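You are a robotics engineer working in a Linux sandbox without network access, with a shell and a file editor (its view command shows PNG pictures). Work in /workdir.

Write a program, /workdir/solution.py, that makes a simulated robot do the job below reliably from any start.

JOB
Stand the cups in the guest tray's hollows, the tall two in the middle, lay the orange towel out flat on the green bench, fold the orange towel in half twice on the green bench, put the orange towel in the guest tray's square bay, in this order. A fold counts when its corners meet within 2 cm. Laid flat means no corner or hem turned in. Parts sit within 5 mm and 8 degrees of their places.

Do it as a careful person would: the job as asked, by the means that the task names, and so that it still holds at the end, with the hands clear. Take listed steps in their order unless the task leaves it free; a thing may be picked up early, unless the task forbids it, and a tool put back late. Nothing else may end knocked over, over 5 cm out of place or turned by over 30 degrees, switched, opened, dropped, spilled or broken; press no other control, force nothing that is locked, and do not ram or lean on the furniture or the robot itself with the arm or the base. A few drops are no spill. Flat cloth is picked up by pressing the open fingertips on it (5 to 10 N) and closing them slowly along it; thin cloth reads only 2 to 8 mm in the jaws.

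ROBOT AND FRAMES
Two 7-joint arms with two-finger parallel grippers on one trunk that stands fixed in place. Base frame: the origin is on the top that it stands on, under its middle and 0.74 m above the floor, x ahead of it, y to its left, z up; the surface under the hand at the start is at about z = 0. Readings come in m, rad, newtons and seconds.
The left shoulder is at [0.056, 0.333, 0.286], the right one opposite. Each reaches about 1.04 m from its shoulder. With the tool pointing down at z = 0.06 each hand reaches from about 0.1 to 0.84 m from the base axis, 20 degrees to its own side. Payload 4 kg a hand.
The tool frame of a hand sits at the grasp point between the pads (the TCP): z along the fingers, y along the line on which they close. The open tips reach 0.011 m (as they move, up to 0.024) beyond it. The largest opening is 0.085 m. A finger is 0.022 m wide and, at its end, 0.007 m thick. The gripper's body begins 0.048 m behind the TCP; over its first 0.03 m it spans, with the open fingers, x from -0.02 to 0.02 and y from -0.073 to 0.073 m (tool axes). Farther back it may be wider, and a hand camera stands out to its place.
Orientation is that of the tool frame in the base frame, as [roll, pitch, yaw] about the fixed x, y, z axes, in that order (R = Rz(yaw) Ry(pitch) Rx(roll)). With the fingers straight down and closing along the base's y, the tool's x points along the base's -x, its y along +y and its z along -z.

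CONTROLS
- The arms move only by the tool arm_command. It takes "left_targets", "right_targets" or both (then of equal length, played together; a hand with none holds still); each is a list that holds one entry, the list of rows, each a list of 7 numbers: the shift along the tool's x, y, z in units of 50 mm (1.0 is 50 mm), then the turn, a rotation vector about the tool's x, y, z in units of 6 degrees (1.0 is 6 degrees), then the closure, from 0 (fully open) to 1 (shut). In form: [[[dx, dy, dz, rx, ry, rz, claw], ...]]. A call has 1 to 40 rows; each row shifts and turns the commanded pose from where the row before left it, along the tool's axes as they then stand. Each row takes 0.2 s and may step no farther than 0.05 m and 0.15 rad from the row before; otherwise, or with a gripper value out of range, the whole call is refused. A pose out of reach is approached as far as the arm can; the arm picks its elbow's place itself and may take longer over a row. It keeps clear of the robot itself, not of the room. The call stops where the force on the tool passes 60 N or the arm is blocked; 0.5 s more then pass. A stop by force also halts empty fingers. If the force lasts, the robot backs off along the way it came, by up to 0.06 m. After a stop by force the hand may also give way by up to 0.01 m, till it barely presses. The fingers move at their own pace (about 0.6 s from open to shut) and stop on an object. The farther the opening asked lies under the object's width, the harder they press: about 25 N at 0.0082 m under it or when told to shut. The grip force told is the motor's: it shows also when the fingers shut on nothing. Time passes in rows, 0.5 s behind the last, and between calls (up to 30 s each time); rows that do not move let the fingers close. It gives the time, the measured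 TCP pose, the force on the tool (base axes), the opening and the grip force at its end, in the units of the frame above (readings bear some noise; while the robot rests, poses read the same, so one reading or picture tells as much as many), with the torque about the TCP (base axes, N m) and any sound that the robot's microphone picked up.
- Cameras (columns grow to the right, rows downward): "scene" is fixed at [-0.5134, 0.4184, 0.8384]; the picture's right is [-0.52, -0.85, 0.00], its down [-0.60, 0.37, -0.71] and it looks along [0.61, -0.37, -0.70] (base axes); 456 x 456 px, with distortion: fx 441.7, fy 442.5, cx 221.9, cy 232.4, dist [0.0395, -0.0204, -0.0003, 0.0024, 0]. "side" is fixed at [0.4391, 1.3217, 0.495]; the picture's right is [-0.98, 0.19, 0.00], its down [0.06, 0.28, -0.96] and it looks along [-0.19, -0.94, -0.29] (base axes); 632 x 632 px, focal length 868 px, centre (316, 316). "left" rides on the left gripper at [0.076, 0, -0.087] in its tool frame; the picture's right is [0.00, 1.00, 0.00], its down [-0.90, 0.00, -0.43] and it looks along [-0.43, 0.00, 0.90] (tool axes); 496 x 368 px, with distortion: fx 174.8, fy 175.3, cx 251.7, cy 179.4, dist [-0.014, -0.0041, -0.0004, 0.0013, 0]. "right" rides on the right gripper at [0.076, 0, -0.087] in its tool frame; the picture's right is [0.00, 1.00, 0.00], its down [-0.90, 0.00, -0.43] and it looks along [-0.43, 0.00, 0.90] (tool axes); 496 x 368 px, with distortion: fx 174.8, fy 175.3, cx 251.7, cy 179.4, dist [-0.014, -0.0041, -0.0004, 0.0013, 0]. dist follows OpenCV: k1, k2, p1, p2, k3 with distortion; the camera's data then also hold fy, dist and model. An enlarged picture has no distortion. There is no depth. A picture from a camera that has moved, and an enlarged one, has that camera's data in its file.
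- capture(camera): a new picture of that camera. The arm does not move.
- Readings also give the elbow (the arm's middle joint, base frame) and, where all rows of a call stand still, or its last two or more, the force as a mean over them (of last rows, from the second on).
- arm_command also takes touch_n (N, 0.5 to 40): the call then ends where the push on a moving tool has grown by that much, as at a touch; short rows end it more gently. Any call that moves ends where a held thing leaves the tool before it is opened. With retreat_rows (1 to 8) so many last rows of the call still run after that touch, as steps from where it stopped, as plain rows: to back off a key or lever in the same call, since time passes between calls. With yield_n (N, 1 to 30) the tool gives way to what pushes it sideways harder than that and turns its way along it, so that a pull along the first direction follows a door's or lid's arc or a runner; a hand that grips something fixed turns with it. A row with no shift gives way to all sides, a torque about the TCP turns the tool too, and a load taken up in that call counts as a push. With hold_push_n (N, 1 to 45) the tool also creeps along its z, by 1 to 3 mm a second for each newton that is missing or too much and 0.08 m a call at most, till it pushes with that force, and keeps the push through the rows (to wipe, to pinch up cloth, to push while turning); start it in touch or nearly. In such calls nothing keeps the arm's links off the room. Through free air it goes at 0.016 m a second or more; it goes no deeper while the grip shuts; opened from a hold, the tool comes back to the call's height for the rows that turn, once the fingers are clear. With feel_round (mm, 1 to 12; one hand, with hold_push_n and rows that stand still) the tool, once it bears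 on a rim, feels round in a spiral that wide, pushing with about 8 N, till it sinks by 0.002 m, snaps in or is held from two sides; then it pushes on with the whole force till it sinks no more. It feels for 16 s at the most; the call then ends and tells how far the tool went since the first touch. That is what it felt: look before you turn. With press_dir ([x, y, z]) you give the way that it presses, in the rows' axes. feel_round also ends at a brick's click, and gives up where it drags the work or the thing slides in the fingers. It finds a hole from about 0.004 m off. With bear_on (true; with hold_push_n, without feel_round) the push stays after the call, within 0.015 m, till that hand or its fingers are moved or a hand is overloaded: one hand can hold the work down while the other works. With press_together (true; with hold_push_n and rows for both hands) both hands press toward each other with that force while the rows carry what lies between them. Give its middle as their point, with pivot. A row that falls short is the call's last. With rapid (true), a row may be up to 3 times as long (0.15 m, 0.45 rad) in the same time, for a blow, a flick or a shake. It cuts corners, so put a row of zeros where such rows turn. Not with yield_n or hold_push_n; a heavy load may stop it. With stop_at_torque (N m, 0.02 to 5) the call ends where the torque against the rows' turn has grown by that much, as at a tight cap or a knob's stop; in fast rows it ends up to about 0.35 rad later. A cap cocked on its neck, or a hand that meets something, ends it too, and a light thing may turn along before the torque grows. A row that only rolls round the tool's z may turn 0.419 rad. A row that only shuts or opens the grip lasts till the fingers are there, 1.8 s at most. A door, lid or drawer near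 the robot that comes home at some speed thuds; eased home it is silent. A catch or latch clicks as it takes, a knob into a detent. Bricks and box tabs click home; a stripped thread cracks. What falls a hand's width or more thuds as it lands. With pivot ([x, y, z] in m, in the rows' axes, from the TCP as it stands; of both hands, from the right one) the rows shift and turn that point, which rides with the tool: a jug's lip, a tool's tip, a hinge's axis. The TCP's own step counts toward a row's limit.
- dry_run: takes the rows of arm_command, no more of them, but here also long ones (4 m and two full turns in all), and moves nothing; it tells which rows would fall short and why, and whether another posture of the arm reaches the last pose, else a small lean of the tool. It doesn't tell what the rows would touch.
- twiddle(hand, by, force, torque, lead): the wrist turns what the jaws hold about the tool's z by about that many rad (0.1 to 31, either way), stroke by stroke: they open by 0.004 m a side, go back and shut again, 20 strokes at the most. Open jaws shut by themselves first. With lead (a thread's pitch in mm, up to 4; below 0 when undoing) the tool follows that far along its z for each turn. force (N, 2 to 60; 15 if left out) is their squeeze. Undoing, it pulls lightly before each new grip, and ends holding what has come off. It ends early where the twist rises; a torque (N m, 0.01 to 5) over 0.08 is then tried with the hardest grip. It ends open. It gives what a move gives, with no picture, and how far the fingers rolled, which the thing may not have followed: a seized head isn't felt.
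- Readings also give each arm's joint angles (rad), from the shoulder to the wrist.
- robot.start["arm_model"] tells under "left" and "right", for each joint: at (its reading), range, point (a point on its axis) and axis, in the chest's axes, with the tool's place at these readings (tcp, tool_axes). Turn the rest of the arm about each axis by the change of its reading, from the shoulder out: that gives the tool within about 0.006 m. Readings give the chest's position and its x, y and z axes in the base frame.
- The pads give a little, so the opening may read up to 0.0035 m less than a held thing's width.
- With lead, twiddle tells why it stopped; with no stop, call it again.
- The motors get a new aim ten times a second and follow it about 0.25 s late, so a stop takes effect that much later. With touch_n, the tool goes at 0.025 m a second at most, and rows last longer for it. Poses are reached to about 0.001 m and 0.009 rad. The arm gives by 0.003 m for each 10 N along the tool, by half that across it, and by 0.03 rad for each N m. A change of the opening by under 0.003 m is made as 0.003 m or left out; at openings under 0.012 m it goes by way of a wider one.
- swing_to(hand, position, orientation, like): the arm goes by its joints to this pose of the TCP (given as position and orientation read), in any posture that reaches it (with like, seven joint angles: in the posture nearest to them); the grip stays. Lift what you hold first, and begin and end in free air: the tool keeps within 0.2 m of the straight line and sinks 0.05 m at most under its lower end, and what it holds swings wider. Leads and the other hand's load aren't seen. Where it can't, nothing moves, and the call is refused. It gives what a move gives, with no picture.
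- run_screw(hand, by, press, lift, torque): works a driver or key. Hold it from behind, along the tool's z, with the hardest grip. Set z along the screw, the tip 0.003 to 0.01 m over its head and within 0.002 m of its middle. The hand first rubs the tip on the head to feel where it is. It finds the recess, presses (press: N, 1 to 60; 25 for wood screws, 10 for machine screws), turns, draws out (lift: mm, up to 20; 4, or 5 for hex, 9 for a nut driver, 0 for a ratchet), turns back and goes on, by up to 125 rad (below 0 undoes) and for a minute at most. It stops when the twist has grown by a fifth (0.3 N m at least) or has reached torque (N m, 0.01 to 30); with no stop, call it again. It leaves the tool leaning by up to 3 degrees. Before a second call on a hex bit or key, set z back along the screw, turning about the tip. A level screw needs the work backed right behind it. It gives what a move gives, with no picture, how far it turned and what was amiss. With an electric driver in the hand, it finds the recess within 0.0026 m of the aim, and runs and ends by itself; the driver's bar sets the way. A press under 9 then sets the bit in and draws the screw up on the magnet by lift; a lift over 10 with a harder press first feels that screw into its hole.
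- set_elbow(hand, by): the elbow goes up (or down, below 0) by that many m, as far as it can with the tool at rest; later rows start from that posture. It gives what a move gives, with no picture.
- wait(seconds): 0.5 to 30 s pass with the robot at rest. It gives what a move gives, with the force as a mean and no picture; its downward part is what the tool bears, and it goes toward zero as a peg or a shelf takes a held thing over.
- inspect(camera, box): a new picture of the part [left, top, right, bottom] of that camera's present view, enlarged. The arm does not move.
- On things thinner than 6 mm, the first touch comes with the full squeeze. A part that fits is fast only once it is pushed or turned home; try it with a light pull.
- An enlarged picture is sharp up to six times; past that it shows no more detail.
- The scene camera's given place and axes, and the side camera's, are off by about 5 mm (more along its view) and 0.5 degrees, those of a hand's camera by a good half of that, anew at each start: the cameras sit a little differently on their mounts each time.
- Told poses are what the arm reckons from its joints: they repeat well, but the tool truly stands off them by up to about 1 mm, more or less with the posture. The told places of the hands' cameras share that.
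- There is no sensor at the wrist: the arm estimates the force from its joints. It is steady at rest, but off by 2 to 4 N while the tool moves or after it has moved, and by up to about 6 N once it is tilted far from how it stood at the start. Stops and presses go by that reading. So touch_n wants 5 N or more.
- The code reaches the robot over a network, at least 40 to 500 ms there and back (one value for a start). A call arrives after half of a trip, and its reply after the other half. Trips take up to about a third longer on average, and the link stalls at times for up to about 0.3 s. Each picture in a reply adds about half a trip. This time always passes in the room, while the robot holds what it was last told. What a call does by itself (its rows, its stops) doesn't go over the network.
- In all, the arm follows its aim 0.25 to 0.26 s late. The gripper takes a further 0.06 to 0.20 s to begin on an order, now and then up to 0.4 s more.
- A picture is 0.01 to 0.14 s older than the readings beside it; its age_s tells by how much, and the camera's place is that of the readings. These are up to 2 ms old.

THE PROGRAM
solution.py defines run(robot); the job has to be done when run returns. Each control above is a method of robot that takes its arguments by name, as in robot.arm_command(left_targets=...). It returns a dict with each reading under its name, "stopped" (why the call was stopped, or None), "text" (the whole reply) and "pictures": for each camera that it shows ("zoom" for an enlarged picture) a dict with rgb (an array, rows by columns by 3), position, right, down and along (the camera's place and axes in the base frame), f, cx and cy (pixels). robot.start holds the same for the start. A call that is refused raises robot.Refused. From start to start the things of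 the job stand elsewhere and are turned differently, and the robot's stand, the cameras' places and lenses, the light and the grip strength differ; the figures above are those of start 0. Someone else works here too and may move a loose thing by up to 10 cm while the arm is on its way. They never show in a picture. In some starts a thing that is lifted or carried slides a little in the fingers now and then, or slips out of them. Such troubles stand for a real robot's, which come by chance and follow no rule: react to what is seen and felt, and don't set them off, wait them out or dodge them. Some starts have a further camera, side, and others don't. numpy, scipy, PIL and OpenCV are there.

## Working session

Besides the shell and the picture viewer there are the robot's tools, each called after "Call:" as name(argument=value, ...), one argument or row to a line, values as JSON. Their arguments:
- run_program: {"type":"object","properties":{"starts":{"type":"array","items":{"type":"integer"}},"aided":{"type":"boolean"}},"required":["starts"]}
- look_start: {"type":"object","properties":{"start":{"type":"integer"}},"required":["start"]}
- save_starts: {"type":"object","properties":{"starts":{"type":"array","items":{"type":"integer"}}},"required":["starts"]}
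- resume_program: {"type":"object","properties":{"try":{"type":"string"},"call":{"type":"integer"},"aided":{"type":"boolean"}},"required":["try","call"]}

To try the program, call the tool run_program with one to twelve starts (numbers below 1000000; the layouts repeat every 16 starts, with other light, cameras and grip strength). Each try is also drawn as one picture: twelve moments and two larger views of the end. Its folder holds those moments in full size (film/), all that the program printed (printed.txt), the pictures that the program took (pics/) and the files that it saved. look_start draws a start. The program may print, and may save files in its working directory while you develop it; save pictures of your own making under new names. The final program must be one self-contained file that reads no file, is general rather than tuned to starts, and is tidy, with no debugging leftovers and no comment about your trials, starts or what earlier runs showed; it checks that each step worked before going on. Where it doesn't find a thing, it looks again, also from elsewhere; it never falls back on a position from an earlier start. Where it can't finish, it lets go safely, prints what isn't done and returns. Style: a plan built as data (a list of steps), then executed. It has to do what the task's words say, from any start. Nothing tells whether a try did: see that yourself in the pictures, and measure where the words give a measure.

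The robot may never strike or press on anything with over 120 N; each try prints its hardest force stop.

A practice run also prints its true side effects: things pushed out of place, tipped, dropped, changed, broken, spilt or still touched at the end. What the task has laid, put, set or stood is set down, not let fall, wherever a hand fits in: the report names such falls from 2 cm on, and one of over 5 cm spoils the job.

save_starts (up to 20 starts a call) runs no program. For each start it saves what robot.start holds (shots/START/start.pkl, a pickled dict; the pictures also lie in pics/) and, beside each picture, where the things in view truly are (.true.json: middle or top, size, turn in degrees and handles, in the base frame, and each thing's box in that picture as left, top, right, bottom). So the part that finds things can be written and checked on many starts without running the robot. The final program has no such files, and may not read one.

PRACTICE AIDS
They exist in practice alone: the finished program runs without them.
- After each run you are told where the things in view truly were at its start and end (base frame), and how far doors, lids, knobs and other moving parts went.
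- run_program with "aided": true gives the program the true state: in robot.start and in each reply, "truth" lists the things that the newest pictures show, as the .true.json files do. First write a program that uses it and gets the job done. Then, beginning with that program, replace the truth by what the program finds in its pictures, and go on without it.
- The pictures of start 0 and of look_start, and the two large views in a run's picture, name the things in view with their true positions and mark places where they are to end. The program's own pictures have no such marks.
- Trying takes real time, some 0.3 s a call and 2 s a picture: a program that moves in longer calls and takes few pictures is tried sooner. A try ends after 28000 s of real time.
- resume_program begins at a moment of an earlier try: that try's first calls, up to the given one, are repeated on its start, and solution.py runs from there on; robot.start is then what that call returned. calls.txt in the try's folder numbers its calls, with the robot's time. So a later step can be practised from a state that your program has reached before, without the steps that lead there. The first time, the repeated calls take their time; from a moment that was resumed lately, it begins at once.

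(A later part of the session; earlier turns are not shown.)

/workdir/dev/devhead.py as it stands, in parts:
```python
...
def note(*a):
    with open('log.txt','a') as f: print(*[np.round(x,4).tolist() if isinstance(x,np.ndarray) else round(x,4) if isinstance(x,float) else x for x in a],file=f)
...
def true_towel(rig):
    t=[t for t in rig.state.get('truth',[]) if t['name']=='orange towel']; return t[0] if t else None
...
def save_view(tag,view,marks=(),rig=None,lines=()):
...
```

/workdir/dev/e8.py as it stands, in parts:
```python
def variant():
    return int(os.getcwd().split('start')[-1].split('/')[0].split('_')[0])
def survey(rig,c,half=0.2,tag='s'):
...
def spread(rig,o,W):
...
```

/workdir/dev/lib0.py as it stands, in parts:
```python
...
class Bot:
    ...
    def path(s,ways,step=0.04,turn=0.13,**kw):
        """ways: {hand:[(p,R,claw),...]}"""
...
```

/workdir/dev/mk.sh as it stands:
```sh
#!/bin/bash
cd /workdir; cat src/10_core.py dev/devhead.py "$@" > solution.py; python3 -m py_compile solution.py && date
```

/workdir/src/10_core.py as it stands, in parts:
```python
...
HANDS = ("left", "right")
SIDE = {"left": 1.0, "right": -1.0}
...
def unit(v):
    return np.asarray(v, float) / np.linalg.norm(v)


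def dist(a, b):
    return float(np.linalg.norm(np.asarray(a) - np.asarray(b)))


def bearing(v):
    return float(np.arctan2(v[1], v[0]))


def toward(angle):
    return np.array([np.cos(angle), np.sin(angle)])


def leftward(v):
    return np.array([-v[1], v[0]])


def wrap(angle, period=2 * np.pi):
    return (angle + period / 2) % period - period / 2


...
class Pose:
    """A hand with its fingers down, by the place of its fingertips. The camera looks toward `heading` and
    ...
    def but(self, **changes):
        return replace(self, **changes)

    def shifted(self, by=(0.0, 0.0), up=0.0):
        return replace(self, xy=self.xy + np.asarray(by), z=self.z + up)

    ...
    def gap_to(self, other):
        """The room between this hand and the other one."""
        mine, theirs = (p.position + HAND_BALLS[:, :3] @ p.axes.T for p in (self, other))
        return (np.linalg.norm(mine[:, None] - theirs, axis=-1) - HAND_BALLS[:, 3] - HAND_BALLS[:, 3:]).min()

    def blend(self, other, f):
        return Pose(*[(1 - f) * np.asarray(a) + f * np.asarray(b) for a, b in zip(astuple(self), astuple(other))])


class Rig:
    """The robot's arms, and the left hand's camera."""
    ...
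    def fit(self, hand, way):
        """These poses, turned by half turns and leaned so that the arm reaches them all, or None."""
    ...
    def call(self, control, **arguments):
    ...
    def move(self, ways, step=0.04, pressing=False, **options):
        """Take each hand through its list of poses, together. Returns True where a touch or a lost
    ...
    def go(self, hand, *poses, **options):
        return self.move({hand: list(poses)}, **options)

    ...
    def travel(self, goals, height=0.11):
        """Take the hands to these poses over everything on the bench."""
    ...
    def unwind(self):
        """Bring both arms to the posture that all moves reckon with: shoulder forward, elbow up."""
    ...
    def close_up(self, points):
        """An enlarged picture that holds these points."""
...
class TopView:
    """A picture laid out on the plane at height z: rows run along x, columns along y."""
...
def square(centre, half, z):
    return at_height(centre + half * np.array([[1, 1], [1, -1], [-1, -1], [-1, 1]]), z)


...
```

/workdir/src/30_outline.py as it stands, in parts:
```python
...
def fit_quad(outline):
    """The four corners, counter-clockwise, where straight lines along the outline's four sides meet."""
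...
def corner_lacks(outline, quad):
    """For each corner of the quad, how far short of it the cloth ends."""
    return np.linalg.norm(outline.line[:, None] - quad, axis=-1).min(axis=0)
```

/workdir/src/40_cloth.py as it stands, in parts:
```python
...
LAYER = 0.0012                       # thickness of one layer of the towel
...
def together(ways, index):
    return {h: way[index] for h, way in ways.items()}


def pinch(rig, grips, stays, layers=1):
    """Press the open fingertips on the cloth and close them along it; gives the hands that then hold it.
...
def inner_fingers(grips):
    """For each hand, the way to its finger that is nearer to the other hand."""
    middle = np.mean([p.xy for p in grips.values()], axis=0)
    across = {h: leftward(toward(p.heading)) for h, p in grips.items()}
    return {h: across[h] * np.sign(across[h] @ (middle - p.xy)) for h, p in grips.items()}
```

```bash
cd /workdir && cat dev/e8.py && echo ------------------- && cat dev/e9.py && cat dev/fake.py dev/fk.py dev/seq.py dev/sum9.py dev/mont.py tmp/truth.py
```

```text
def variant():
    return int(os.getcwd().split('start')[-1].split('/')[0].split('_')[0])
def survey(rig,c,half=0.2,tag='s'):
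    rig.park('right')
    for _ in range(3):
        at=np.array([min(c[0]+0.02,0.5),max(c[1],-0.12)])
        rig.travel({'left':rig.fit('left',[Pose(at,0.33,0.0 if at[1]<0.2 else 0.7)])[0]})
        v=TopView(rig.close_up(square(c,half,0)),c,half+0.03,0.003); o=find_towel(v,TRAY)
        if o.whole: break
        c=o.centre
    show(rig,tag); save_view(tag,v,o.line[o.tips()],rig); return o
def spots(o,i,n):
    w=0.034; tip=o.line[i]; out=[]
    pad=np.array([[a,b] for a in (-.009,-.003,.003,.009) for b in (w/2+.001,w/2+.006)]); strip=np.array([[a,b] for a in (-.009,0,.009) for b in np.linspace(-w/2,w/2,7)])
    C=tip+0.003*(np.indices((33,33)).reshape(2,-1).T-16)
    for turn in np.radians([0,-15,15,-30,30,-45,45,-60,60]):
        hd=n+turn; B=np.array([toward(hd),leftward(toward(hd))])
        cov=lambda pts:o.view.value(o.mask,C[:,None]+pts@B).mean(axis=1)
        ok=(cov(strip)>0.95)&(cov(pad)>0.6)&(cov(-pad)>0.6)
        if ok.any():
            d=np.where(ok,np.linalg.norm(C-tip,axis=1),9); k=d.argmin(); out.append((d[k]+0.006*abs(turn),Pose(C[k],0.0,hd,w)))
    return [p for _,p in sorted(out,key=lambda t:t[0])]
def spread(rig,o,W):
    for cost,i,j in rank_edges(o):
        a,b=o.line[i],o.line[j]; inw=leftward(unit(b-a))
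        I=dict(zip(('right','left'),sorted((i,j),key=lambda k:bearing(o.line[k])))); e=unit(o.line[I['left']]-o.line[I['right']]); n=bearing(e)-np.pi/2
        way=-np.sign(inw@toward(n)); x0=W[0]-way*0.15; clean=cost<0.012 and dist(a,b)>0.25
        ways={}
        for h in HANDS:
            C=[Pose(o.line[I[h]]-SIDE[h]*e*0.026+inw*0.012,0.0,n,0.036)] if clean else spots(o,I[h],n)
            for g in C:
                held=lambda x,z:Pose(np.array([x,W[1]+SIDE[h]*0.1]),z,g.heading-n,0.0)
                f=rig.fit(h,[g,g.but(z=0.1),held(x0,0.305),held(x0,0.275),held(x0+way*0.05,0.21),held(W[0]+way*0.105,0.016),held(W[0]+way*0.115,0.006)])
                if f: ways[h]=f; break
        if len(ways)==2: break
    G=together(ways,0); note('EDGE',cost,clean,a,b,n,G); save_view('plan',o.view,[p.xy for p in G.values()],rig,[(a,b)])
    A=inner_fingers(G)
    if len(pinch(rig,G,A))<2:
        smooth_out(rig,{h:0.04 for h in G},A); return
    span=dist(rig.pose['left'].xy,rig.pose['right'].xy)
    apart=lambda k,s:{h:ways[h][k].shifted([0,SIDE[h]*(s/2-0.1)]) for h in HANDS}
    span=span+0.006 if clean else max(span,0.17)
    rig.move({h:[rig.pose[h].but(z=0.1,lean=ways[h][1].lean),apart(2,span)[h]] for h in HANDS},step=0.035); show(rig,'hang')
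    if not clean:
        t=rig.move({h:[p] for h,p in apart(2,0.33).items()},step=0.003,touch_n=6)
        span=dist(rig.pose['left'].xy,rig.pose['right'].xy)-0.002; note('SPAN',t,span); show(rig,'taut')
    rig.move({h:[apart(k,span)[h] for k in (3,4,5,6)] for h in HANDS},step=0.025); show(rig,'laid')
    smooth_out(rig,{h:G[h].opening for h in G},inner_fingers(rig.pose))
def gaps(rig,tag,way):
    C=np.array(true_towel(rig)['own_corners'])[:,:2]; note('GAPS',tag,'along',np.round(1000*C@way).astype(int),'across',np.round(1000*C@leftward(way)).astype(int),true_towel(rig)['lies_open'],true_towel(rig)['top_z'])
def lay_over(rig,G,stays,way,end,leg,layers,tilt,zrel,floor=0.0,clear=0.0):
    """end: where the middle of the grips ends."""
    mid=np.mean([g.xy+stays[h]*g.opening/2 for h,g in G.items()],axis=0); ways={}
    for h,g in G.items():
        top=leg-g.opening/2; e=g.but(xy=g.xy+stays[h]*g.opening/2-mid+end,opening=0.0); roll=-tilt*np.sign(way@leftward(toward(g.heading)))
        run=top+0.015
        ways[h]=rig.fit(h,[g,g.shifted(stays[h]*g.opening/2).but(z=top+0.015+clear,opening=0.0),e.shifted(-way*run).but(z=top+0.015+clear+floor),e.shifted(-way*(run-0.02)).but(z=top+floor),e.shifted(-way*(run-0.05)).but(z=top-0.022+floor,roll=roll/2),
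                 e.shifted(-way*0.02).but(z=zrel+0.012+floor,roll=roll),e.but(z=zrel+floor,roll=roll)])
    if len(pinch(rig,together(ways,0),stays,layers))<len(G): note('MISSED')
    rig.move({h:w[1:3] for h,w in ways.items()},step=0.02); gaps(rig,'hang',way)
    rig.move({h:w[3:6] for h,w in ways.items()},step=0.02); gaps(rig,'near',way)
    rig.move({h:w[6:] for h,w in ways.items()},step=0.02); gaps(rig,'laid',way)
    rig.call('capture',camera='left')
    o=0.026; up=np.sin(tilt)*o/2
    E={h:rig.pose[h].shifted(way*0.004,up).but(opening=o) for h in G}
    rig.move({h:[rig.pose[h].blend(E[h],0.5),E[h],E[h],E[h]] for h in G}); gaps(rig,'opened',way)
    zw=floor+2*layers*LAYER+0.004+up
    rig.move({h:[E[h].shifted(way*0.025).but(z=zw if floor==0 else max(zw,E[h].z)),E[h].shifted(way*(0.05 if floor==0 else 0.03)).but(z=zw if floor==0 else 0.03),E[h].shifted(way*0.05).but(z=0.05),E[h].shifted(way*0.05).but(z=0.1,roll=0.0)] for h in G},step=0.012); gaps(rig,'wiped',way)
class T:
    def covers(self,grid,m): return np.all(np.abs(grid-self.c)<np.array([0.132,0.122])+m,axis=-1)
TRAY=T()
def main(robot):
    rig=Rig(robot); K=variant(); rig.unwind()
    tray=np.array([t for t in robot.start['truth'] if t['name']=='guest tray'][0]['centre'][:2]); TRAY.c=tray
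    W=np.array([0.44,min(0.0,tray[1]-0.31)])
    o=survey(rig,np.array(true_towel(rig)['centre'][:2]),0.16)
    for k in range(4):
        spread(rig,o,W); o=survey(rig,W); Q=fit_quad(o); L=np.linalg.norm(Q-np.roll(Q,1,0),axis=1); note('AREA',o.area,L)
        if k>=1 and o.area>0.0705 and L.min()>0.262: break
    else: return
    tilt,zrel=[(0,0.006),(0,0.018),(0.55,0.006),(0.55,0.014)][K%4]; mode=(K//4)%3; note('VAR',K,tilt,zrel,mode)
    C=np.array(true_towel(rig)['own_corners'])[:,:2]; Q=np.array([C[np.argmin(np.linalg.norm(C-q,axis=1))] for q in Q])
    k=np.argmin([(Q[i]+Q[(i+1)%4])[0] for i in range(4)]); a,b,c,d=np.roll(Q,-k,0)
    m={'left':(a+d)/2,'right':(b+c)/2}; e=unit(m['left']-m['right']); way=-leftward(e); zero={h:np.zeros(2) for h in HANDS}
    G={h:Pose(m[h]-SIDE[h]*e*0.02,0.0,bearing(SIDE[h]*e),0.036) for h in HANDS}
    lay_over(rig,G,zero,way,W+way*0.06,0.137,1,tilt,zrel); o=survey(rig,W,0.18,'fold1'); gaps(rig,'1',way)
    Q=fit_quad(o); note('QUAD',Q); k=np.argmin([(Q[i]+Q[(i+1)%4])[0] for i in range(4)]); a,b,c,d=np.roll(Q,-k,0)
    m1,m2=(a+b)/2,(c+d)/2; e=unit(m2-m1); way=leftward(e)
    if mode<2: G={'left':Pose((m1+m2)/2,0.0,bearing(e),[0.06,0.08][mode])}
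    else: G={'right':Pose(m1+e*0.018,0.0,bearing(e),0.055,-0.15),'left':Pose(m2-e*0.018,0.0,bearing(-e),0.055,-0.15)}
    if mode==2: rig.fit=lambda h,way:[p.but(heading=p.heading+(2*np.pi if p.heading<-2 else 0)) for p in way]
    lay_over(rig,G,zero,way,W+way*0.05,0.137,2,tilt,zrel+0.002); rig.__dict__.pop('fit',None); o=survey(rig,W,0.14,'fold2'); gaps(rig,'2',way)
    Q=fit_quad(o); note('QUAD',Q); k=np.argmax([(Q[i]+Q[(i+1)%4])[1] for i in range(4)]); a,b,c,d=np.roll(Q,-k,0); inw=leftward(unit(b-a)); way=-inw
    t=K%3; bay=tray+[0.032,0]; note('TRANSPORT',t)
    if t==0: G=Pose((a+b)/2+inw*0.012,0.0,bearing(a-b)+np.pi,0.044); st=inw; leg=0.137+0.01
    if t==1: G=Pose((a+b)/2+inw*0.02,0.0,bearing(a-b)+np.pi,0.064); st=inw; leg=0.137+0.0
    if t==2: G=Pose((a+b)/2+inw*0.034,0.0,bearing(a-b)+np.pi,0.05); st=inw; leg=0.137-0.03
    lay_over(rig,{'left':G},{'left':st},way,bay+way*0.05,leg,4,tilt,zrel+0.002,0.006,0.02); rig.park('left'); gaps(rig,'bay',way); note('BAY',bay,true_towel(rig))
    rig.travel({'left':rig.fit('left',[Pose(bay,0.25,0.7)])[0]}); save_view('bay',TopView(rig.close_up(square(bay,0.14,0)),bay,0.16,0.008),(),rig)
def run(robot):
    try: main(robot)
    except Exception:
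        import traceback; note(traceback.format_exc()); print('failed')
-------------------
def variant():
    return int(os.getcwd().split('start')[-1].split('/')[0].split('_')[0])
def survey(rig,c,half=0.2,tag='s'):
    rig.park('right')
    for _ in range(3):
        at=np.array([min(c[0]+0.02,0.5),max(c[1],-0.12)])
        rig.travel({'left':rig.fit('left',[Pose(at,0.33,0.0 if at[1]<0.2 else 0.7)])[0]})
        v=TopView(rig.close_up(square(c,half,0)),c,half+0.03,0.003); o=find_towel(v,TRAY)
        if o.whole: break
        c=o.centre
    show(rig,tag); save_view(tag,v,o.line[o.tips()],rig); return o
def spots(o,i,n):
    w=0.044; tip=o.line[i]; out=[]
    pad=np.array([[a,b] for a in (-.009,-.003,.003,.009) for b in (w/2+.001,w/2+.006)]); strip=np.array([[a,b] for a in (-.009,0,.009) for b in np.linspace(-w/2,w/2,7)])
    C=tip+0.003*(np.indices((33,33)).reshape(2,-1).T-16)
    for turn in np.radians([0,-15,15,-30,30,-45,45,-60,60]):
        hd=n+turn; B=np.array([toward(hd),leftward(toward(hd))])
        cov=lambda pts:o.view.value(o.mask,C[:,None]+pts@B).mean(axis=1)
        ok=(cov(strip)>0.95)&(cov(pad)>0.6)&(cov(-pad)>0.6)
        if ok.any():
            d=np.where(ok,np.linalg.norm(C-tip,axis=1),9); k=d.argmin(); out.append((d[k]+0.006*abs(turn),Pose(C[k],0.0,hd,w)))
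    return [p for _,p in sorted(out,key=lambda t:t[0])]
def spread(rig,o,W):
    for cost,i,j in rank_edges(o):
        a,b=o.line[i],o.line[j]; inw=leftward(unit(b-a))
        I=dict(zip(('right','left'),sorted((i,j),key=lambda k:bearing(o.line[k])))); e=unit(o.line[I['left']]-o.line[I['right']]); n=bearing(e)-np.pi/2
        clean=cost<0.012 and dist(a,b)>0.25; way=-np.sign(inw@toward(n))*(1 if clean else -1); x0=W[0]-way*0.135
        ways={}
        for h in HANDS:
            C=[Pose(o.line[I[h]]-SIDE[h]*e*0.026+inw*0.012,0.0,n,0.036)] if clean else spots(o,I[h],n)
            for g in C:
                held=lambda x,z:Pose(np.array([x,W[1]+SIDE[h]*0.1]),z,g.heading-n,0.0)
                f=rig.fit(h,[g,g.but(z=0.1),held(x0,0.305),held(x0,0.275),held(x0+way*0.05,0.21),held(W[0]+way*0.115,0.016),held(W[0]+way*0.125,0.006)])
                if f: ways[h]=f; break
        if len(ways)==2 and ways['left'][0].gap_to(ways['right'][0])>0.005: break
    G=together(ways,0); note('EDGE',cost,clean,a,b,n,G); save_view('plan',o.view,[p.xy for p in G.values()],rig,[(a,b)])
    A=inner_fingers(G)
    if len(pinch(rig,G,A))<2:
        smooth_out(rig,{h:0.04 for h in G},A); return
    span=dist(rig.pose['left'].xy,rig.pose['right'].xy)
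    apart=lambda k,s:{h:ways[h][k].shifted([0,SIDE[h]*(s/2-0.1)]) for h in HANDS}
    span=span+0.006 if clean else max(span,0.17)
    rig.move({h:[rig.pose[h].but(z=0.1,lean=ways[h][1].lean),apart(2,span)[h]] for h in HANDS},step=0.035); show(rig,'hang')
    if not clean:
        t=rig.move({h:[p] for h,p in apart(2,0.33).items()},step=0.003,touch_n=6)
        span=dist(rig.pose['left'].xy,rig.pose['right'].xy)-0.002; note('SPAN',t,span); show(rig,'taut')
    rig.move({h:[apart(k,span)[h] for k in (3,4,5,6)] for h in HANDS},step=0.025); show(rig,'laid')
    smooth_out(rig,{h:G[h].opening for h in G},inner_fingers(rig.pose))
def gaps(rig,tag,way):
    C=np.array(true_towel(rig)['own_corners'])[:,:2]; note('GAPS',tag,'along',np.round(1000*C@way).astype(int),'across',np.round(1000*C@leftward(way)).astype(int),true_towel(rig)['lies_open'],true_towel(rig)['top_z'])
def lay_over(rig,G,stays,way,end,leg,layers,tilt,zrel,floor=0.0,clear=0.0):
    mid=np.mean([g.xy+stays[h]*g.opening/2 for h,g in G.items()],axis=0); ways={}
    for h,g in G.items():
        top=leg-g.opening/2; e=g.but(xy=g.xy+stays[h]*g.opening/2-mid+end,opening=0.0); roll=-tilt*np.sign(way@leftward(toward(g.heading)))
        run=top+0.015
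        ways[h]=rig.fit(h,[g,g.shifted(stays[h]*g.opening/2).but(z=top+0.015+clear,opening=0.0),e.shifted(-way*run).but(z=top+0.015+clear+floor),e.shifted(-way*(run-0.02)).but(z=top+floor),e.shifted(-way*(run-0.05)).but(z=top-0.022+floor,roll=roll/2),
                 e.shifted(-way*0.02).but(z=zrel+0.012+floor,roll=roll),e.but(z=zrel+floor,roll=roll)])
    pinch(rig,together(ways,0),stays,layers)
    rig.move({h:w[1:3] for h,w in ways.items()},step=0.02); gaps(rig,'hang',way)
    rig.move({h:w[3:] for h,w in ways.items()},step=0.02); gaps(rig,'laid',way)
    o=0.03; S={h:rig.pose[h] for h in G}
    E={h:S[h].shifted(way*0.003,np.sin(tilt)*0.009).but(opening=o) for h in G}
    rig.move({h:[S[h].blend(E[h],0.5),E[h],E[h]] for h in G}); gaps(rig,'opened',way)
    out=(0.05*np.sin(tilt),0.05*np.cos(tilt)) if tilt else (0.035,0.004)
    rig.move({h:[E[h].shifted(way*out[0],out[1]),E[h].shifted(way*out[0]).but(z=0.07),E[h].shifted(way*0.05).but(z=0.11,roll=0.0)] for h in G},step=0.015); gaps(rig,'left',way)
def iron(rig,corner,inw):
    way=rig.fit('left',[Pose(corner+inw*0.062,0.0,bearing(inw)+np.pi/2,0.004)]); p=way[0]
    rig.approach({'left':p.but(z=0.1)}); rig.go('left',p.but(z=0.02),p.but(z=0.006),p.but(z=-0.0015),pressing=True)
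    s=p.but(z=rig.read_pose('left').z-0.0015); e=s.shifted(-inw*0.03).but(opening=0.064)
    rig.go('left',*[s.blend(e,f) for f in np.linspace(0,1,10)],e.shifted(up=0.003),e.shifted(up=0.02),e.but(z=0.1))
class T:
    def covers(self,grid,m): return np.all(np.abs(grid-self.c)<np.array([0.132,0.122])+m,axis=-1)
TRAY=T()
def main(robot):
    rig=Rig(robot); K=variant(); rig.unwind()
    tray=np.array([t for t in robot.start['truth'] if t['name']=='guest tray'][0]['centre'][:2]); TRAY.c=tray
    W=np.array([0.44,min(0.0,tray[1]-0.31)])
    o=survey(rig,np.array(true_towel(rig)['centre'][:2]),0.16)
    def judge(o):
        Q=fit_quad(o); L=np.linalg.norm(Q-np.roll(Q,1,0),axis=1); lack=corner_lacks(o,Q); note('AREA',o.area,L,lack,true_towel(rig)['lies_open']); return Q,L,lack
    for k in range(5):
        spread(rig,o,W); o=survey(rig,W); Q,L,lack=judge(o)
        for _ in range(2):
            if o.area>0.069 and lack.max()>0.008:
                i=lack.argmax(); note('IRON',i); iron(rig,Q[i],unit(Q.mean(0)-Q[i])); o=survey(rig,W,tag='iron'); Q,L,lack=judge(o)
        if o.area>0.0715 and L.min()>0.263 and lack.max()<0.012: break
    else: return
    w2,tilt,zrel,off=[(0.06,0.78,0.012,0),(0.075,0.78,0.012,0),(0.06,0.5,0.016,0),(0.06,0.78,0.012,0.02)][K%4]; t=(K//4)%3; note('VAR',K,w2,tilt,zrel,off,t)
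    k=np.argmin([(Q[i]+Q[(i+1)%4])[0] for i in range(4)]); a,b,c,d=np.roll(Q,-k,0)
    m={'left':(a+d)/2,'right':(b+c)/2}; e=unit(m['left']-m['right']); way=-leftward(e); zero={h:np.zeros(2) for h in HANDS}
    G={h:Pose(m[h]-SIDE[h]*e*0.02,0.0,bearing(SIDE[h]*e),0.036) for h in HANDS}
    lay_over(rig,G,zero,way,W+way*0.06,0.137,1,0,0.012); o=survey(rig,W,0.18,'fold1'); gaps(rig,'1',way)
    Q=fit_quad(o); k=np.argmin([(Q[i]+Q[(i+1)%4])[0] for i in range(4)]); a,b,c,d=np.roll(Q,-k,0)
    m1,m2=(a+b)/2,(c+d)/2; e=unit(m2-m1); way=leftward(e)
    lay_over(rig,{'left':Pose((m1+m2)/2-e*off,0.0,bearing(e),w2)},zero,way,W+way*0.04,0.137,2,tilt,zrel); o=survey(rig,W,0.14,'fold2'); gaps(rig,'2',way)
    Q=fit_quad(o); note('QUAD',Q); k=np.argmax([(Q[i]+Q[(i+1)%4])[1] for i in range(4)]); a,b,c,d=np.roll(Q,-k,0); inw=leftward(unit(b-a)); way=-inw
    bay=tray+[0.032,0]
    if t==2:
        lay_over(rig,{'left':Pose((a+b)/2+inw*0.02,0.0,bearing(a-b)+np.pi,0.064)},{'left':inw},way,bay+way*0.04,0.137,4,0.6,0.016,0.006,0.02)
    else:
        w=[0.07,0.085][K%2]; turn=wrap(bearing(a-b),np.pi/2); g=Pose(Q.mean(0),0.0,turn+t*np.pi/2,w); e=Pose(bay,0.07,t*np.pi/2,0.0)
        P=rig.fit('left',[g,g.but(z=0.075,opening=0.0),e.but(z=0.075),e.but(z=0.03)]); pinch(rig,{'left':P[0]},zero,4)
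        rig.go('left',*P[1:3],step=0.025); gaps(rig,'hang',way); rig.call('capture',camera='left')
        rig.go('left',P[3],P[3].but(z=0.013),step=0.01); gaps(rig,'laid',way)
        s=P[3].but(z=0.006+4*LAYER-0.001); E=s.but(opening=w)
        rig.go('left',*[s.blend(E,f) for f in np.linspace(0,1,9)],E.shifted(up=0.003),E.shifted(up=0.02),E.but(z=0.11))
    gaps(rig,'bay',way); note('BAY',bay,true_towel(rig)['centre'])
    rig.travel({'left':rig.fit('left',[Pose(bay,0.25,0.7)])[0]}); save_view('bay',TopView(rig.close_up(square(bay,0.14,0)),bay,0.16,0.008),(),rig)
def run(robot):
    try: main(robot)
    except Exception:
        import traceback; note(traceback.format_exc()); print('failed')
"""A kinematics-free stand-in for the robot, to catch plain bugs before a run."""
import pickle,numpy as np,sys,os,json
from scipy.spatial.transform import Rotation as R
class Refused(Exception): pass
class Fake:
    Refused=Refused
    def __init__(s,k,views=()):
        s.start=pickle.load(open(f'/workdir/shots/{k}/start.pkl','rb')); s.st={k:v for k,v in s.start.items() if k!='pictures'}; s.views=list(views); s.t=0
    def reply(s,**k): return {**s.st,'stopped':None,'text':'','t':round(s.t,1),'pictures':{},**k}
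    def arm_command(s,left_targets=None,right_targets=None,**o):
        if left_targets and right_targets: assert len(left_targets[0])==len(right_targets[0])
        for h,T in(('left',left_targets),('right',right_targets)):
            if not T: continue
            assert 1<=len(T[0])<=40
            p=np.array(s.st[h+'_position']); A=R.from_euler('xyz',s.st[h+'_orientation'])
            for n,r in enumerate(T[0]):
                if o.get('touch_n') and n>4: break
                assert np.linalg.norm(r[:3])<=1.0 and np.linalg.norm(r[3:6])*np.radians(6)<=0.15,(r,)
                p=p+A.apply(np.array(r[:3])*0.05); y0=A.as_euler('ZYX')[0]; A=A*R.from_rotvec(np.radians(6)*np.array(r[3:6]))
            s.st[h+'_position']=p.tolist(); s.st[h+'_orientation']=A.as_euler('xyz').tolist(); s.st[h+'_width']=max(0.085*(1-r[6]),0.009); q=list(s.st[h+'_joint angles']); q[4]=0
            sd=1 if h=='left' else -1; hd=np.arctan2(*(-A.as_matrix()[1::-1,0])); q[6]=np.pi-(sd*(hd-np.arctan2(p[1]-0.33*sd,p[0]-0.06)))%(2*np.pi); s.st[h+'_joint angles']=q
        s.t+=0.2*len((left_targets or right_targets)[0])+0.5
        return s.reply(stopped='touch' if o.get('touch_n') else None)
    def set_elbow(s,**k): return s.reply()
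    def wait(s,**k): return s.reply()
    def swing_to(s,hand,position,orientation,like): s.st[hand+'_position']=position; s.st[hand+'_orientation']=orientation; s.st[hand+'_joint angles']=like; return s.reply()
    def capture(s,camera): return s.reply(pictures={camera:s.start['pictures'][camera]})
    def inspect(s,camera,box):
        d=pickle.load(open(s.views.pop(0),'rb'))
        if d.get('truth'): s.st['truth']=[d['truth']]
        return s.reply(pictures={'zoom':d})
import sys,os; sys.path[:0]=['/workdir','/workdir/dev','/workdir/tmp']
import solution,fake,glob,pickle,time
run,k,K=sys.argv[1],int(sys.argv[2]),sys.argv[3]
os.makedirs(f'/workdir/tmp/fk_start{K}',exist_ok=True); os.chdir(f'/workdir/tmp/fk_start{K}'); open('log.txt','w')
v=[f for f in sorted(glob.glob(f'/workdir/runs/{run}_start{k}/v*.pkl')) if 'plan' not in f]
r=fake.Fake(k,v); r.start['truth']=r.st['truth']=[pickle.load(open(v[0],'rb'))['truth'],{'name':'guest tray','centre':[0.42,0.23,0]}]
t=time.time(); solution.run(r); print(time.time()-t, r.t)
os.system("grep -v '^  t\\|^TOWEL\\|^GAPS\\|^HELD\\|^EDGE' log.txt | cut -c1-200")
from PIL import Image,ImageDraw
import glob,sys
run=sys.argv[1]; ks=sys.argv[2].split(','); pats=sys.argv[3].split(','); n=int(sys.argv[4]); S=int(sys.argv[5]) if len(sys.argv)>5 else 250; half=int(sys.argv[6]) if len(sys.argv)>6 else 200
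W=Image.new('RGB',(n*S,len(ks)*S))
for r,k in enumerate(ks):
    fs=[f for f in sorted(glob.glob(f'/workdir/runs/{run}_start{k}/v*.png')) if f[:-4].split('_')[-1] in pats]
    for i,f in enumerate(fs[:n]):
        im=Image.open(f).convert('RGB'); w,h=im.size; q=min(half,w//2); im=im.crop((w//2-q,h//2-q,w//2+q,h//2+q)).resize((S,S),Image.LANCZOS); ImageDraw.Draw(im).text((2,2),k+' '+f.split('/')[-1][:-4],fill=(0,0,255)); W.paste(im,(S*i,S*r))
W.save('/workdir/tmp/m.png')
import sys,re,ast,numpy as np,glob
run=sys.argv[1]
for d in sorted(glob.glob(f'/workdir/runs/{run}_start*'),key=lambda d:int(d.split('start')[1])):
    out=[d.split('start')[1]+':']; L=open(d+'/log.txt').read().split('\n')
    for l in L:
        if l.startswith('HELD'): out.append('H'+'/'.join(str(round(1e3*x,1)) for x in ast.literal_eval(l[5:])))
        if l.startswith('AREA'):
            m=re.match(r'AREA (\S+) (\[.*?\]) (\[.*?\]) (\S+)',l); out.append(f"A{m[1][3:]}(L{min(ast.literal_eval(m[2]))*1e3:.0f},c{max(ast.literal_eval(m[3]))*1e3:.0f},{m[4]})")
        if l.startswith('IRON'): out.append('iron')
        if l.startswith('VAR'): out.append('\n    '+l)
        m=re.match(r'GAPS (\S+) along (\[.*?\]) across (\[.*?\]) (\S+) (\S+)',l)
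        if m:
            C=np.array([ast.literal_eval(m[2]),ast.literal_eval(m[3])]).T; D=np.linalg.norm(C[:,None]-C,axis=-1)
            g=np.sort(D,axis=1)[:,1].max() if D.max()>150 else D.max(); out.append(f"{m[1]}={g:.0f}"+(f"(z{float(m[5])*1e3:.0f})" if m[1] in('1','2','bay') else ''))
        if l.startswith('BAY'): out.append(l)
        if 'Error' in l or 'Trouble:' in l: out.append('!!'+l[-60:]+' :: '+[x for x in L if x.startswith('  t')][-1][-230:])
    print(*out)
import sys
from PIL import Image, ImageDraw
def mont(out,files,cols=3,scale=1.0):
    ims=[Image.open(f).convert('RGB') for f in files]
    ims=[im.resize((int(im.width*scale),int(im.height*scale)),Image.LANCZOS) for im in ims]
    w=max(i.width for i in ims);h=max(i.height for i in ims)
    cols=min(cols,len(ims))
    M=Image.new('RGB',(w*cols,h*((len(ims)+cols-1)//cols)))
    for i,im in enumerate(ims):
        ImageDraw.Draw(im).text((3,3),files[i].split('/')[-1][:-4],fill=(255,255,0))
        M.paste(im,((i%cols)*w,(i//cols)*h))
    M.save(out)
if __name__=='__main__':
    mont('/workdir/tmp/m.png',sys.argv[3:],int(sys.argv[1]),float(sys.argv[2]))
import json,glob,sys
def truth(s):
    out=[];seen=set()
    for f in sorted(glob.glob(f'/workdir/shots/{s}/pics/*.true.json')):
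        for t in json.load(open(f))['things']:
            k=(t['name'],str(t.get('centre',t.get('top'))))
            if k not in seen: seen.add(k); out.append(t)
    return out
if __name__=='__main__':
  for s in range(16):
    print('---',s)
    T=truth(s)
    print(' cups',[(t['name'][0],t['centre'][:2]) for t in T if 'cup' in t['name']], set((t['name'][0],*t['size']) for t in T if 'cup' in t['name']))
    for t in T:
        if 'cup' in t['name']: continue
        if 'towel' in t['name']: print('  ',t['name'],t.get('centre'),t.get('own_corners'),t.get('lies_open'),t.get('top_z'))
        else: print('  ',t['name'],t.get('centre',t.get('top')),t['size'],t['yaw'])
```

View /workdir/start0/pics/000_scene.png

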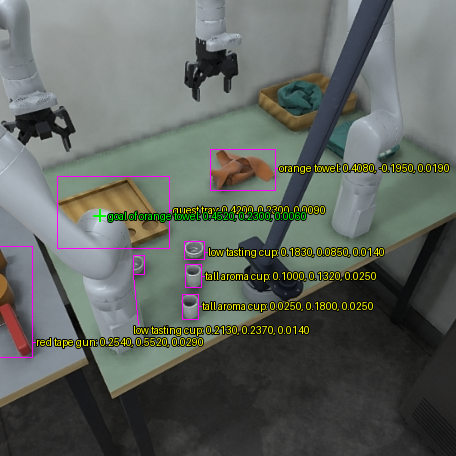

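```bash
cd /workdir && python3 dev/seq.py 010 0,1,2,3,4,5 s 5 250 200 && cp tmp/m.png tmp/m1.png && grep -h "^TOWEL s" runs/010_start3/log.txt | head; python3 -c "
import json
d=json.load(open('shots/0/pics/000_scene.true.json'))
for t in d['things']: print(t)
print([k for k in d])"; nproc; free -g | head -2
```

```text
TOWEL s [[0.43, -0.169, 0.003], [0.402, -0.239, 0.001], [0.343, -0.33, 0.004], [0.536, -0.221, 0.013]] 0.25 0.052
TOWEL s [[0.342, 0.07, 0.005], [0.354, -0.202, 0.001], [0.538, -0.193, 0.003], [0.535, 0.062, 0.013]] 0.8 0.021
TOWEL s [[0.313, 0.055, 0.003], [0.311, -0.215, 0.001], [0.58, -0.219, 0.012], [0.585, 0.052, 0.004]] 0.98 0.012
{'name': 'low tasting cup', 'centre': [0.213, 0.237, 0.014], 'size': [0.048, 0.048, 0.028], 'yaw': -147.0, 'tilt': 0, 'foot_top_z': [0.0, 0.028], 'box': [133, 255, 144, 274]}
{'name': 'tall aroma cup', 'centre': [0.025, 0.18, 0.025], 'size': [0.036, 0.036, 0.05], 'yaw': -79.0, 'tilt': 0, 'foot_top_z': [0.0, 0.05], 'box': [182, 294, 198, 319]}
{'name': 'tall aroma cup', 'centre': [0.1, 0.132, 0.025], 'size': [0.036, 0.036, 0.05], 'yaw': 3.0, 'tilt': 0, 'foot_top_z': [0.0, 0.05], 'box': [185, 264, 201, 287]}
{'name': 'low tasting cup', 'centre': [0.183, 0.085, 0.014], 'size': [0.048, 0.048, 0.028], 'yaw': -44.0, 'tilt': 0, 'foot_top_z': [0.0, 0.028], 'box': [184, 241, 204, 259]}
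{'name': 'orange towel', 'centre': [0.408, -0.195, 0.019], 'corners': [[0.329, -0.248, 0.001], [0.371, -0.287, 0.018], [0.531, -0.185, 0.01], [0.412, -0.095, 0.037]], 'top_z': 0.061, 'own_corners': [[0.423, -0.109, 0.002], [0.378, -0.175, 0.001], [0.329, -0.248, 0.001], [0.531, -0.185, 0.01]], 'lies_open': 0.24, 'box': [210, 149, 275, 190]}
{'name': 'green bench', 'top': [0.345, -0.195, 0.0], 'size': [1.18, 0.78], 'yaw': -90.0}
{'name': "guest tray's square bay", 'top': [0.452, 0.23, 0.006], 'size': [0.22, 0.18], 'yaw': -90.0}
{'name': 'guest tray', 'centre': [0.42, 0.23, 0.009], 'size': [0.244, 0.264, 0.018], 'yaw': -90.0, 'tilt': 0, 'foot_top_z': [0.0, 0.018], 'box': [57, 176, 169, 248]}
{'name': 'red tape gun', 'centre': [0.254, 0.552, 0.029], 'size': [0.307, 0.125, 0.058], 'yaw': 5.0, 'tilt': 0, 'foot_top_z': [0.0, 0.058], 'handles': [[0.162, 0.527, 0.029]], 'box': [-13, 246, 32, 357]}
['time_s', 'things']
2
               total        used        free      shared  buff/cache   available
Mem:               3           0           3           0           0           3
```

View /workdir/tmp/m1.png

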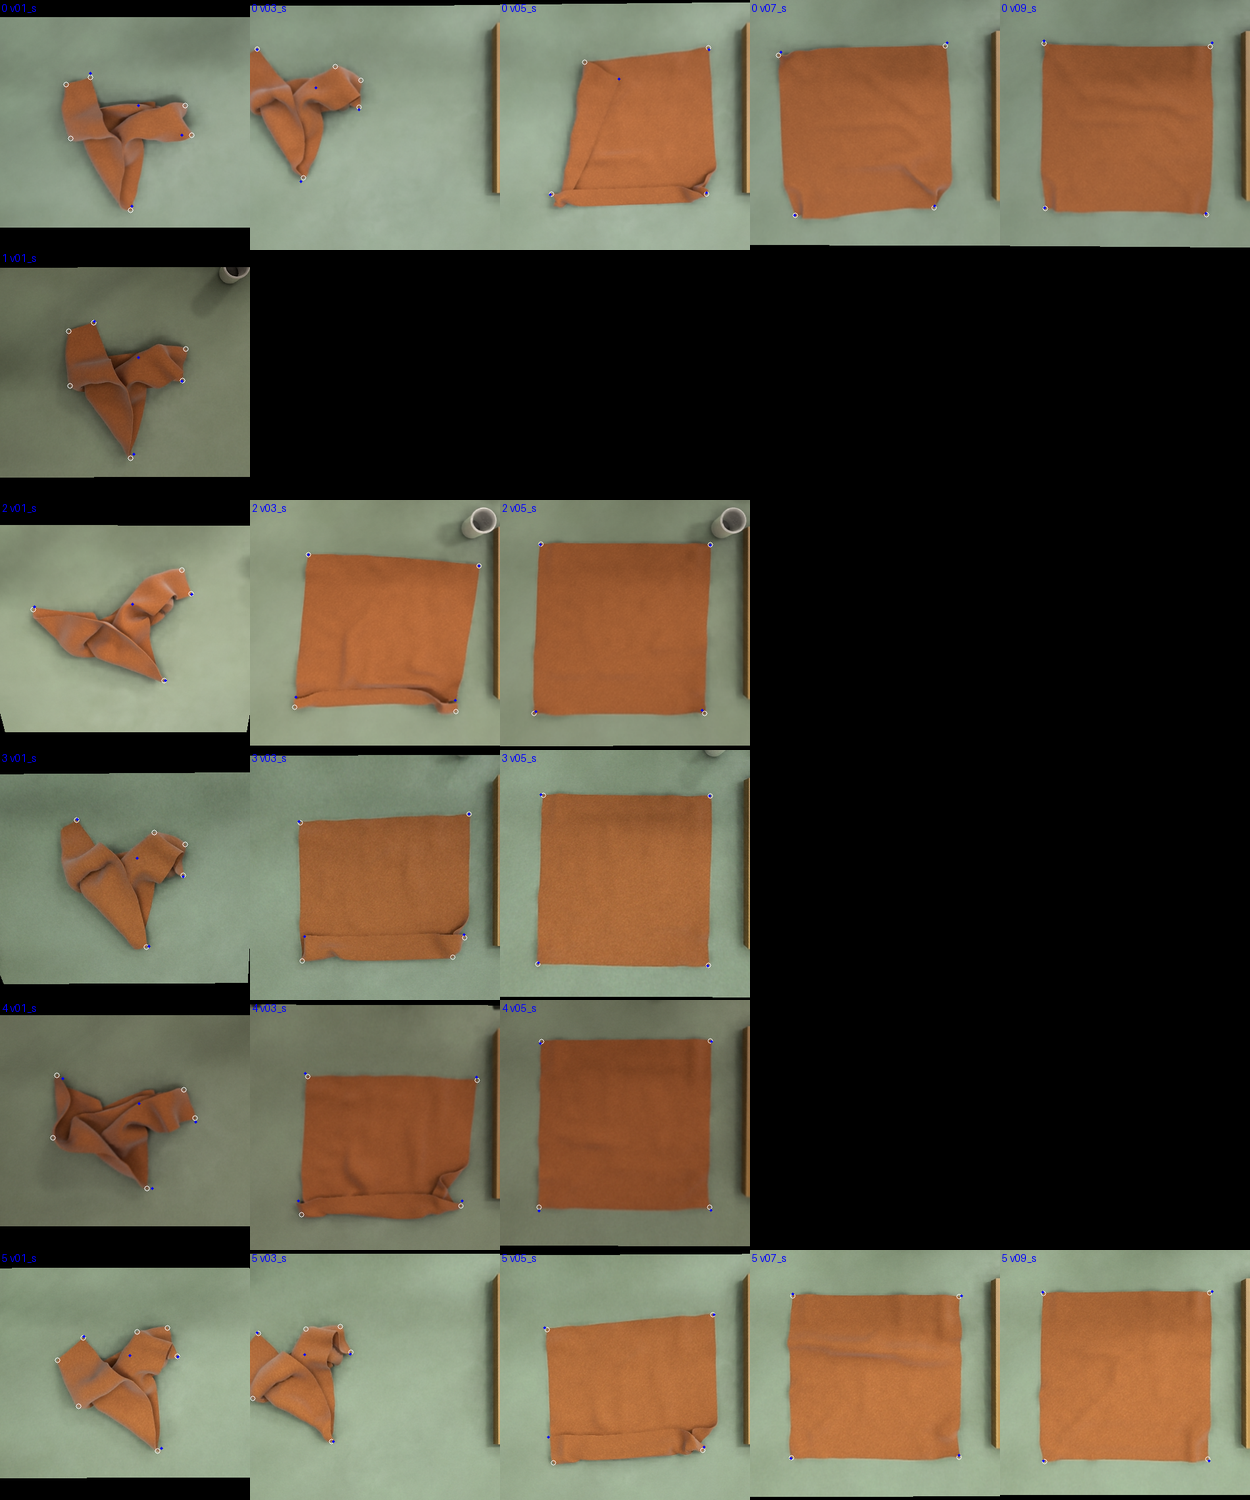

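```bash
cd /workdir && python3 - <<'EOF'
s=open('dev/e8.py').read()
head=s[:s.index('def gaps(')]
head=head.replace("        if len(ways)==2: break\n","""        if len(ways)==2:
            G=together(ways,0); A=inner_fingers(G); S={h:g.shifted(A[h]*g.opening/2) for h,g in G.items()}; sp=max(dist(S['left'].xy,S['right'].xy),0.17)
            E={h:ways[h][2].shifted([0,SIDE[h]*(sp/2-0.1)]) for h in HANDS}
            gap=min(S['left'].blend(E['left'],f).gap_to(S['right'].blend(E['right'],f)) for f in (0,.25,.5,.75,1)); note('GAP',gap)
            if gap>0.015: break
""")
open('dev/e10head.py','w').write(head)
EOF
cat > dev/e10.py <<'EOF'
def gaps(rig,tag,way):
    C=np.array(true_towel(rig)['own_corners'])[:,:2]; note('GAPS',tag,'along',np.round(1000*C@way).astype(int),'across',np.round(1000*C@leftward(way)).astype(int),true_towel(rig)['lies_open'],true_towel(rig)['top_z'])
def lay_over(rig,G,way,end,leg,layers,tilt,zrel,drag=0.015):
    mid=np.mean([g.xy for g in G.values()],axis=0); ways={}
    for h,g in G.items():
        top=leg-g.opening/2; e=g.but(xy=g.xy-mid+end,opening=0.0); roll=-tilt*np.sign(way@leftward(toward(g.heading)))
        run=top+drag
        ways[h]=[g,g.but(z=top+0.015,opening=0.0),e.shifted(-way*run).but(z=top+0.015),e.shifted(-way*(run-0.02)).but(z=top),e.shifted(-way*(run-0.05)).but(z=top-0.022,roll=roll/2),
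                 e.shifted(-way*(drag+0.005)).but(z=zrel+0.012,roll=roll),e.but(z=zrel,roll=roll)]
    pinch(rig,together(ways,0),{h:np.zeros(2) for h in G},layers)
    rig.move({h:w[1:3] for h,w in ways.items()},step=0.02); gaps(rig,'hang',way); rig.call('capture',camera='scene')
    rig.move({h:w[3:] for h,w in ways.items()},step=0.02); gaps(rig,'laid',way)
    o=0.03; S={h:rig.pose[h] for h in G}
    E={h:S[h].shifted(way*0.003,np.sin(tilt)*0.009).but(opening=o) for h in G}
    rig.move({h:[S[h].blend(E[h],0.5),E[h],E[h]] for h in G}); gaps(rig,'opened',way)
    out=(0.05*np.sin(tilt),0.05*np.cos(tilt)) if tilt else (0.035,0.004)
    rig.move({h:[E[h].shifted(way*out[0],out[1]),E[h].shifted(way*out[0]).but(z=0.07),E[h].shifted(way*0.05).but(z=0.11,roll=0.0)] for h in G},step=0.015); gaps(rig,'left',way)
class T:
    def covers(self,grid,m): return np.all(np.abs(grid-self.c)<np.array([0.132,0.122])+m,axis=-1)
TRAY=T()
def sorted_quad(Q,way):
    k=np.argmin([(Q[i]+Q[(i+1)%4])@way for i in range(4)]); return np.roll(Q,-k,0)
X,Y=np.eye(2)
def fold1(rig,Q,W):
    a,b,c,d=sorted_quad(Q,X); m={'right':(a+b)/2,'left':(c+d)/2}; e=unit(m['left']-m['right']); way=leftward(e)
    G={h:Pose(m[h]-SIDE[h]*e*0.02,0.0,bearing(e),0.036) for h in HANDS}
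    lay_over(rig,G,way,W+way*0.05,0.137,1,0,0.012); o=survey(rig,W,0.18,'fold1'); gaps(rig,'1',way); return o
def fold2(rig,Q,W,w2,tilt,zrel,inset=0.017):
    a,b,c,d=sorted_quad(Q,Y); m={'right':(a+b)/2,'left':(c+d)/2}; e=unit(m['left']-m['right']); way=leftward(e)
    G={h:Pose(m[h]-SIDE[h]*e*inset,0.0,bearing(SIDE[h]*e),w2,0.07) for h in HANDS}
    lay_over(rig,G,way,W+way*0.04,0.137,2,tilt,zrel); o=survey(rig,W,0.14,'fold2'); gaps(rig,'2',way); return o
def carry(rig,Q,bay,w,t):
    a,b,c,d=sorted_quad(Q,X); way=-X; zero={'left':np.zeros(2)}
    turn=wrap(bearing(a-b+d-c),np.pi/2); g=Pose(Q.mean(0),0.0,turn+t*np.pi/2,w); e=Pose(bay,0.07,t*np.pi/2,0.0)
    P=rig.fit('left',[g,g.but(z=0.075,opening=0.0),e.but(z=0.075),e.but(z=0.03)]); pinch(rig,{'left':P[0]},zero,4)
    rig.go('left',*P[1:3],step=0.025); gaps(rig,'hang',way); rig.call('capture',camera='scene')
    rig.go('left',P[3],P[3].but(z=0.013),step=0.01); gaps(rig,'laid',way)
    s=P[3].but(z=0.006+4*LAYER-0.001); E=s.but(opening=w)
    rig.go('left',*[s.blend(E,f) for f in np.linspace(0,1,9)],E.shifted(up=0.003),E.shifted(up=0.02),E.but(z=0.11))
    gaps(rig,'bay',way); note('BAY',bay,true_towel(rig)['centre'])
    rig.travel({'left':rig.fit('left',[Pose(bay,0.25,0.7)])[0]}); save_view('bay',TopView(rig.close_up(square(bay,0.14,0)),bay,0.16,0.008),(),rig)
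def main(robot):
    rig=Rig(robot); K=variant(); rig.unwind()
    tray=np.array([t for t in robot.start['truth'] if t['name']=='guest tray'][0]['centre'][:2]); TRAY.c=tray
    W=np.array([tray[0]+0.01,min(0.0,tray[1]-0.31)])
    o=survey(rig,np.array(true_towel(rig)['centre'][:2]),0.16)
    def judge(o):
        Q=fit_quad(o); L=np.linalg.norm(Q-np.roll(Q,1,0),axis=1); lack=corner_lacks(o,Q); note('AREA',o.area,L,lack,true_towel(rig)['lies_open']); return Q,L,lack
    for k in range(6):
        spread(rig,o,W); o=survey(rig,W); Q,L,lack=judge(o)
        if o.area>0.0722 and L.min()>0.265 and lack.max()<0.009: break
    else: return
    w2,tilt,zrel=[(0.045,0,0.012),(0.06,0,0.014),(0.045,0.6,0.012),(0.06,0.6,0.014)][K%4]; w,t=[(0.085,0),(0.065,0),(0.085,1)][(K//4)%3]; note('VAR',K,w2,tilt,zrel,w,t)
    C=np.array(true_towel(rig)['own_corners'])[:,:2]; off=C.mean(0)-Q.mean(0); note('OFF',off)
    o=fold1(rig,Q+off,W); o=fold2(rig,fit_quad(o)+off,W,w2,tilt,zrel); note('QUAD',fit_quad(o)); carry(rig,fit_quad(o)+off,tray+[0.032,0],w,t)
def run(robot):
    try: main(robot)
    except Exception:
        import traceback; note(traceback.format_exc()); print('failed')
EOF
dev/mk.sh src/30_outline.py src/40_cloth.py dev/e10head.py dev/e10.py && python3 dev/fk.py 010 3 2
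```

```text
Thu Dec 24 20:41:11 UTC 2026
GAP -0.0151
GAP -0.0339
GAP -0.0296
GAP -0.0362
GAP -0.012
SPAN True 0.1976
AREA 0.0609 [0.2323, 0.2743, 0.222, 0.2661] [0.002, 0.0027, 0.0018, 0.0177] 0.8
GAP 0.0318
AREA 0.0749 [0.2718, 0.2715, 0.2739, 0.2741] [0.002, 0.0016, 0.0029, 0.003] 0.98
VAR 2 0.045 0.6 0.012 0.085 0
OFF [-0.001, -0.001]
Traceback (most recent call last):
  File "/workdir/solution.py", line 670, in run
    try: main(robot)
         ~~~~^^^^^^^
  File "/workdir/solution.py", line 668, in main
    o=fold1(rig,Q+off,W); o=fold2(rig,fit_quad(o)+off,W,w2,tilt,zrel); note('QUAD',fit_quad(o)); carry(rig,fit_quad(o)+off,tray+[0.032,0],w,t)
  File "/workdir/solution.py", line 640, in fold1
    lay_over(rig,G,way,W+way*0.05,0.137,1,0,0.012); o=survey(rig,W,0.18,'fold1'); gaps(rig,'1',way); return o
                                                      ~~~~~~^^^^^^^^^^^^^^^^^^^^
  File "/workdir/solution.py", line 569, in survey
    v=TopView(rig.close_up(square(c,half,0)),c,half+0.03,0.003); o=find_towel(v,TRAY)
              ~~~~~~~~~~~~^^^^^^^^^^^^^^^^^^
  File "/workdir/solution.py", line 301, in close_up
    return Picture(self.call("inspect", camera="left", box=[int(v) for v in (*low, *high)])["pictures"]["zoom"], self.mount)
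                   ~~~~~~~~~^^^^^^^^^^^^^^^^^^^^^^^^^^^^^^^^^^^^^^^^^^^^^^^^^^^^^^^^^^^^^^^
  File "/workdir/solution.py", line 204, in call
    reply = getattr(self.robot, control)(**arguments)
  File "/workdir/dev/fake.py", line 29, in inspect
    d=pickle.load(open(s.views.pop(0),'rb'))
                       ~~~~~~~~~~~^^^
IndexError: pop from empty list

failed
0.4167323112487793 93.7
```

```bash
cd /workdir && cat > dev/gapchk.py <<'EOF'
import sys,re,glob; sys.path[:0]=['/workdir']
from solution import *
from numpy import array
import numpy as np
for f in sorted(glob.glob('runs/01[01]_start*/log.txt')):
    L=open(f).read().split('\n'); out=[]
    for i,l in enumerate(L):
        if l.startswith('EDGE') and 'False' in l[:22]:
            G=eval(l[l.index('{'):]); A=inner_fingers(G); S={h:g.shifted(A[h]*g.opening/2).but(opening=0.0) for h,g in G.items()}
            nxt=[]
            for m in L[i+1:]:
                if m.startswith(('EDGE','AREA')): break
                nxt.append(m)
            t=' '.join(nxt); bad='meet' in t or 'Trouble' in t or 'blocked' in t
            out.append(f"{S['left'].gap_to(S['right'])*1e3:.0f}/d{dist(S['left'].xy,S['right'].xy)*1e3:.0f}/h{np.degrees(wrap(S['left'].heading-S['right'].heading)):.0f}{'!!' if bad else ''}")
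    print(f[5:17],*out)
EOF
python3 dev/gapchk.py; grep -h -o "meet.\{0,100\}" runs/01*/log.txt | head -5
```

```text
010_start0/l -20/d129/h-180 -10/d138/h-165 18/d165/h-165 57/d197/h150
010_start1/l -13/d124/h-165!!
010_start10/ -11/d137/h-165
010_start13/ -20/d126/h-165
010_start2/l -19/d131/h0
010_start3/l -4/d142/h-15
010_start4/l -22/d125/h-180
010_start5/l -8/d128/h-135 -24/d123/h-180
010_start6/l -17/d133/h0
010_start7/l -12/d135/h-15 -7/d139/h-180
010_start8/l -28/d122/h-180
010_start9/l -14/d135/h-180
011_start0/l -36/d112/h-15!!
011_start1/l -18/d118/h-135!!
011_start10/ -27/d119/h-180 10/d160/h0
011_start11/ -26/d123/h-180 29/d176/h30
011_start2/l -35/d113/h0 4/d154/h-180
011_start3/l -23/d122/h-15 12/d167/h-150
011_start4/l 2/d123/h15 -8/d142/h-180 -15/d135/h0 1/d151/h-180 41/d157/h-120
011_start5/l -6/d108/h-150 39/d194/h45
011_start6/l -36/d114/h0 8/d155/h165 13/d159/h-165
011_start7/l -35/d116/h-165!!
011_start8/l -7/d110/h-150 23/d135/h-60!!
011_start9/l -32/d114/h-180 19/d166/h135 2/d149/h15 33/d183/h-180 13/d159/h165
meet the other arm; short by 0.01 m and 0.035 rad)'}
meet the other arm; short by 0.003 m and 0.0 rad)'}
meet the other arm; short by 0.023 m and 0.087 rad)'}
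```

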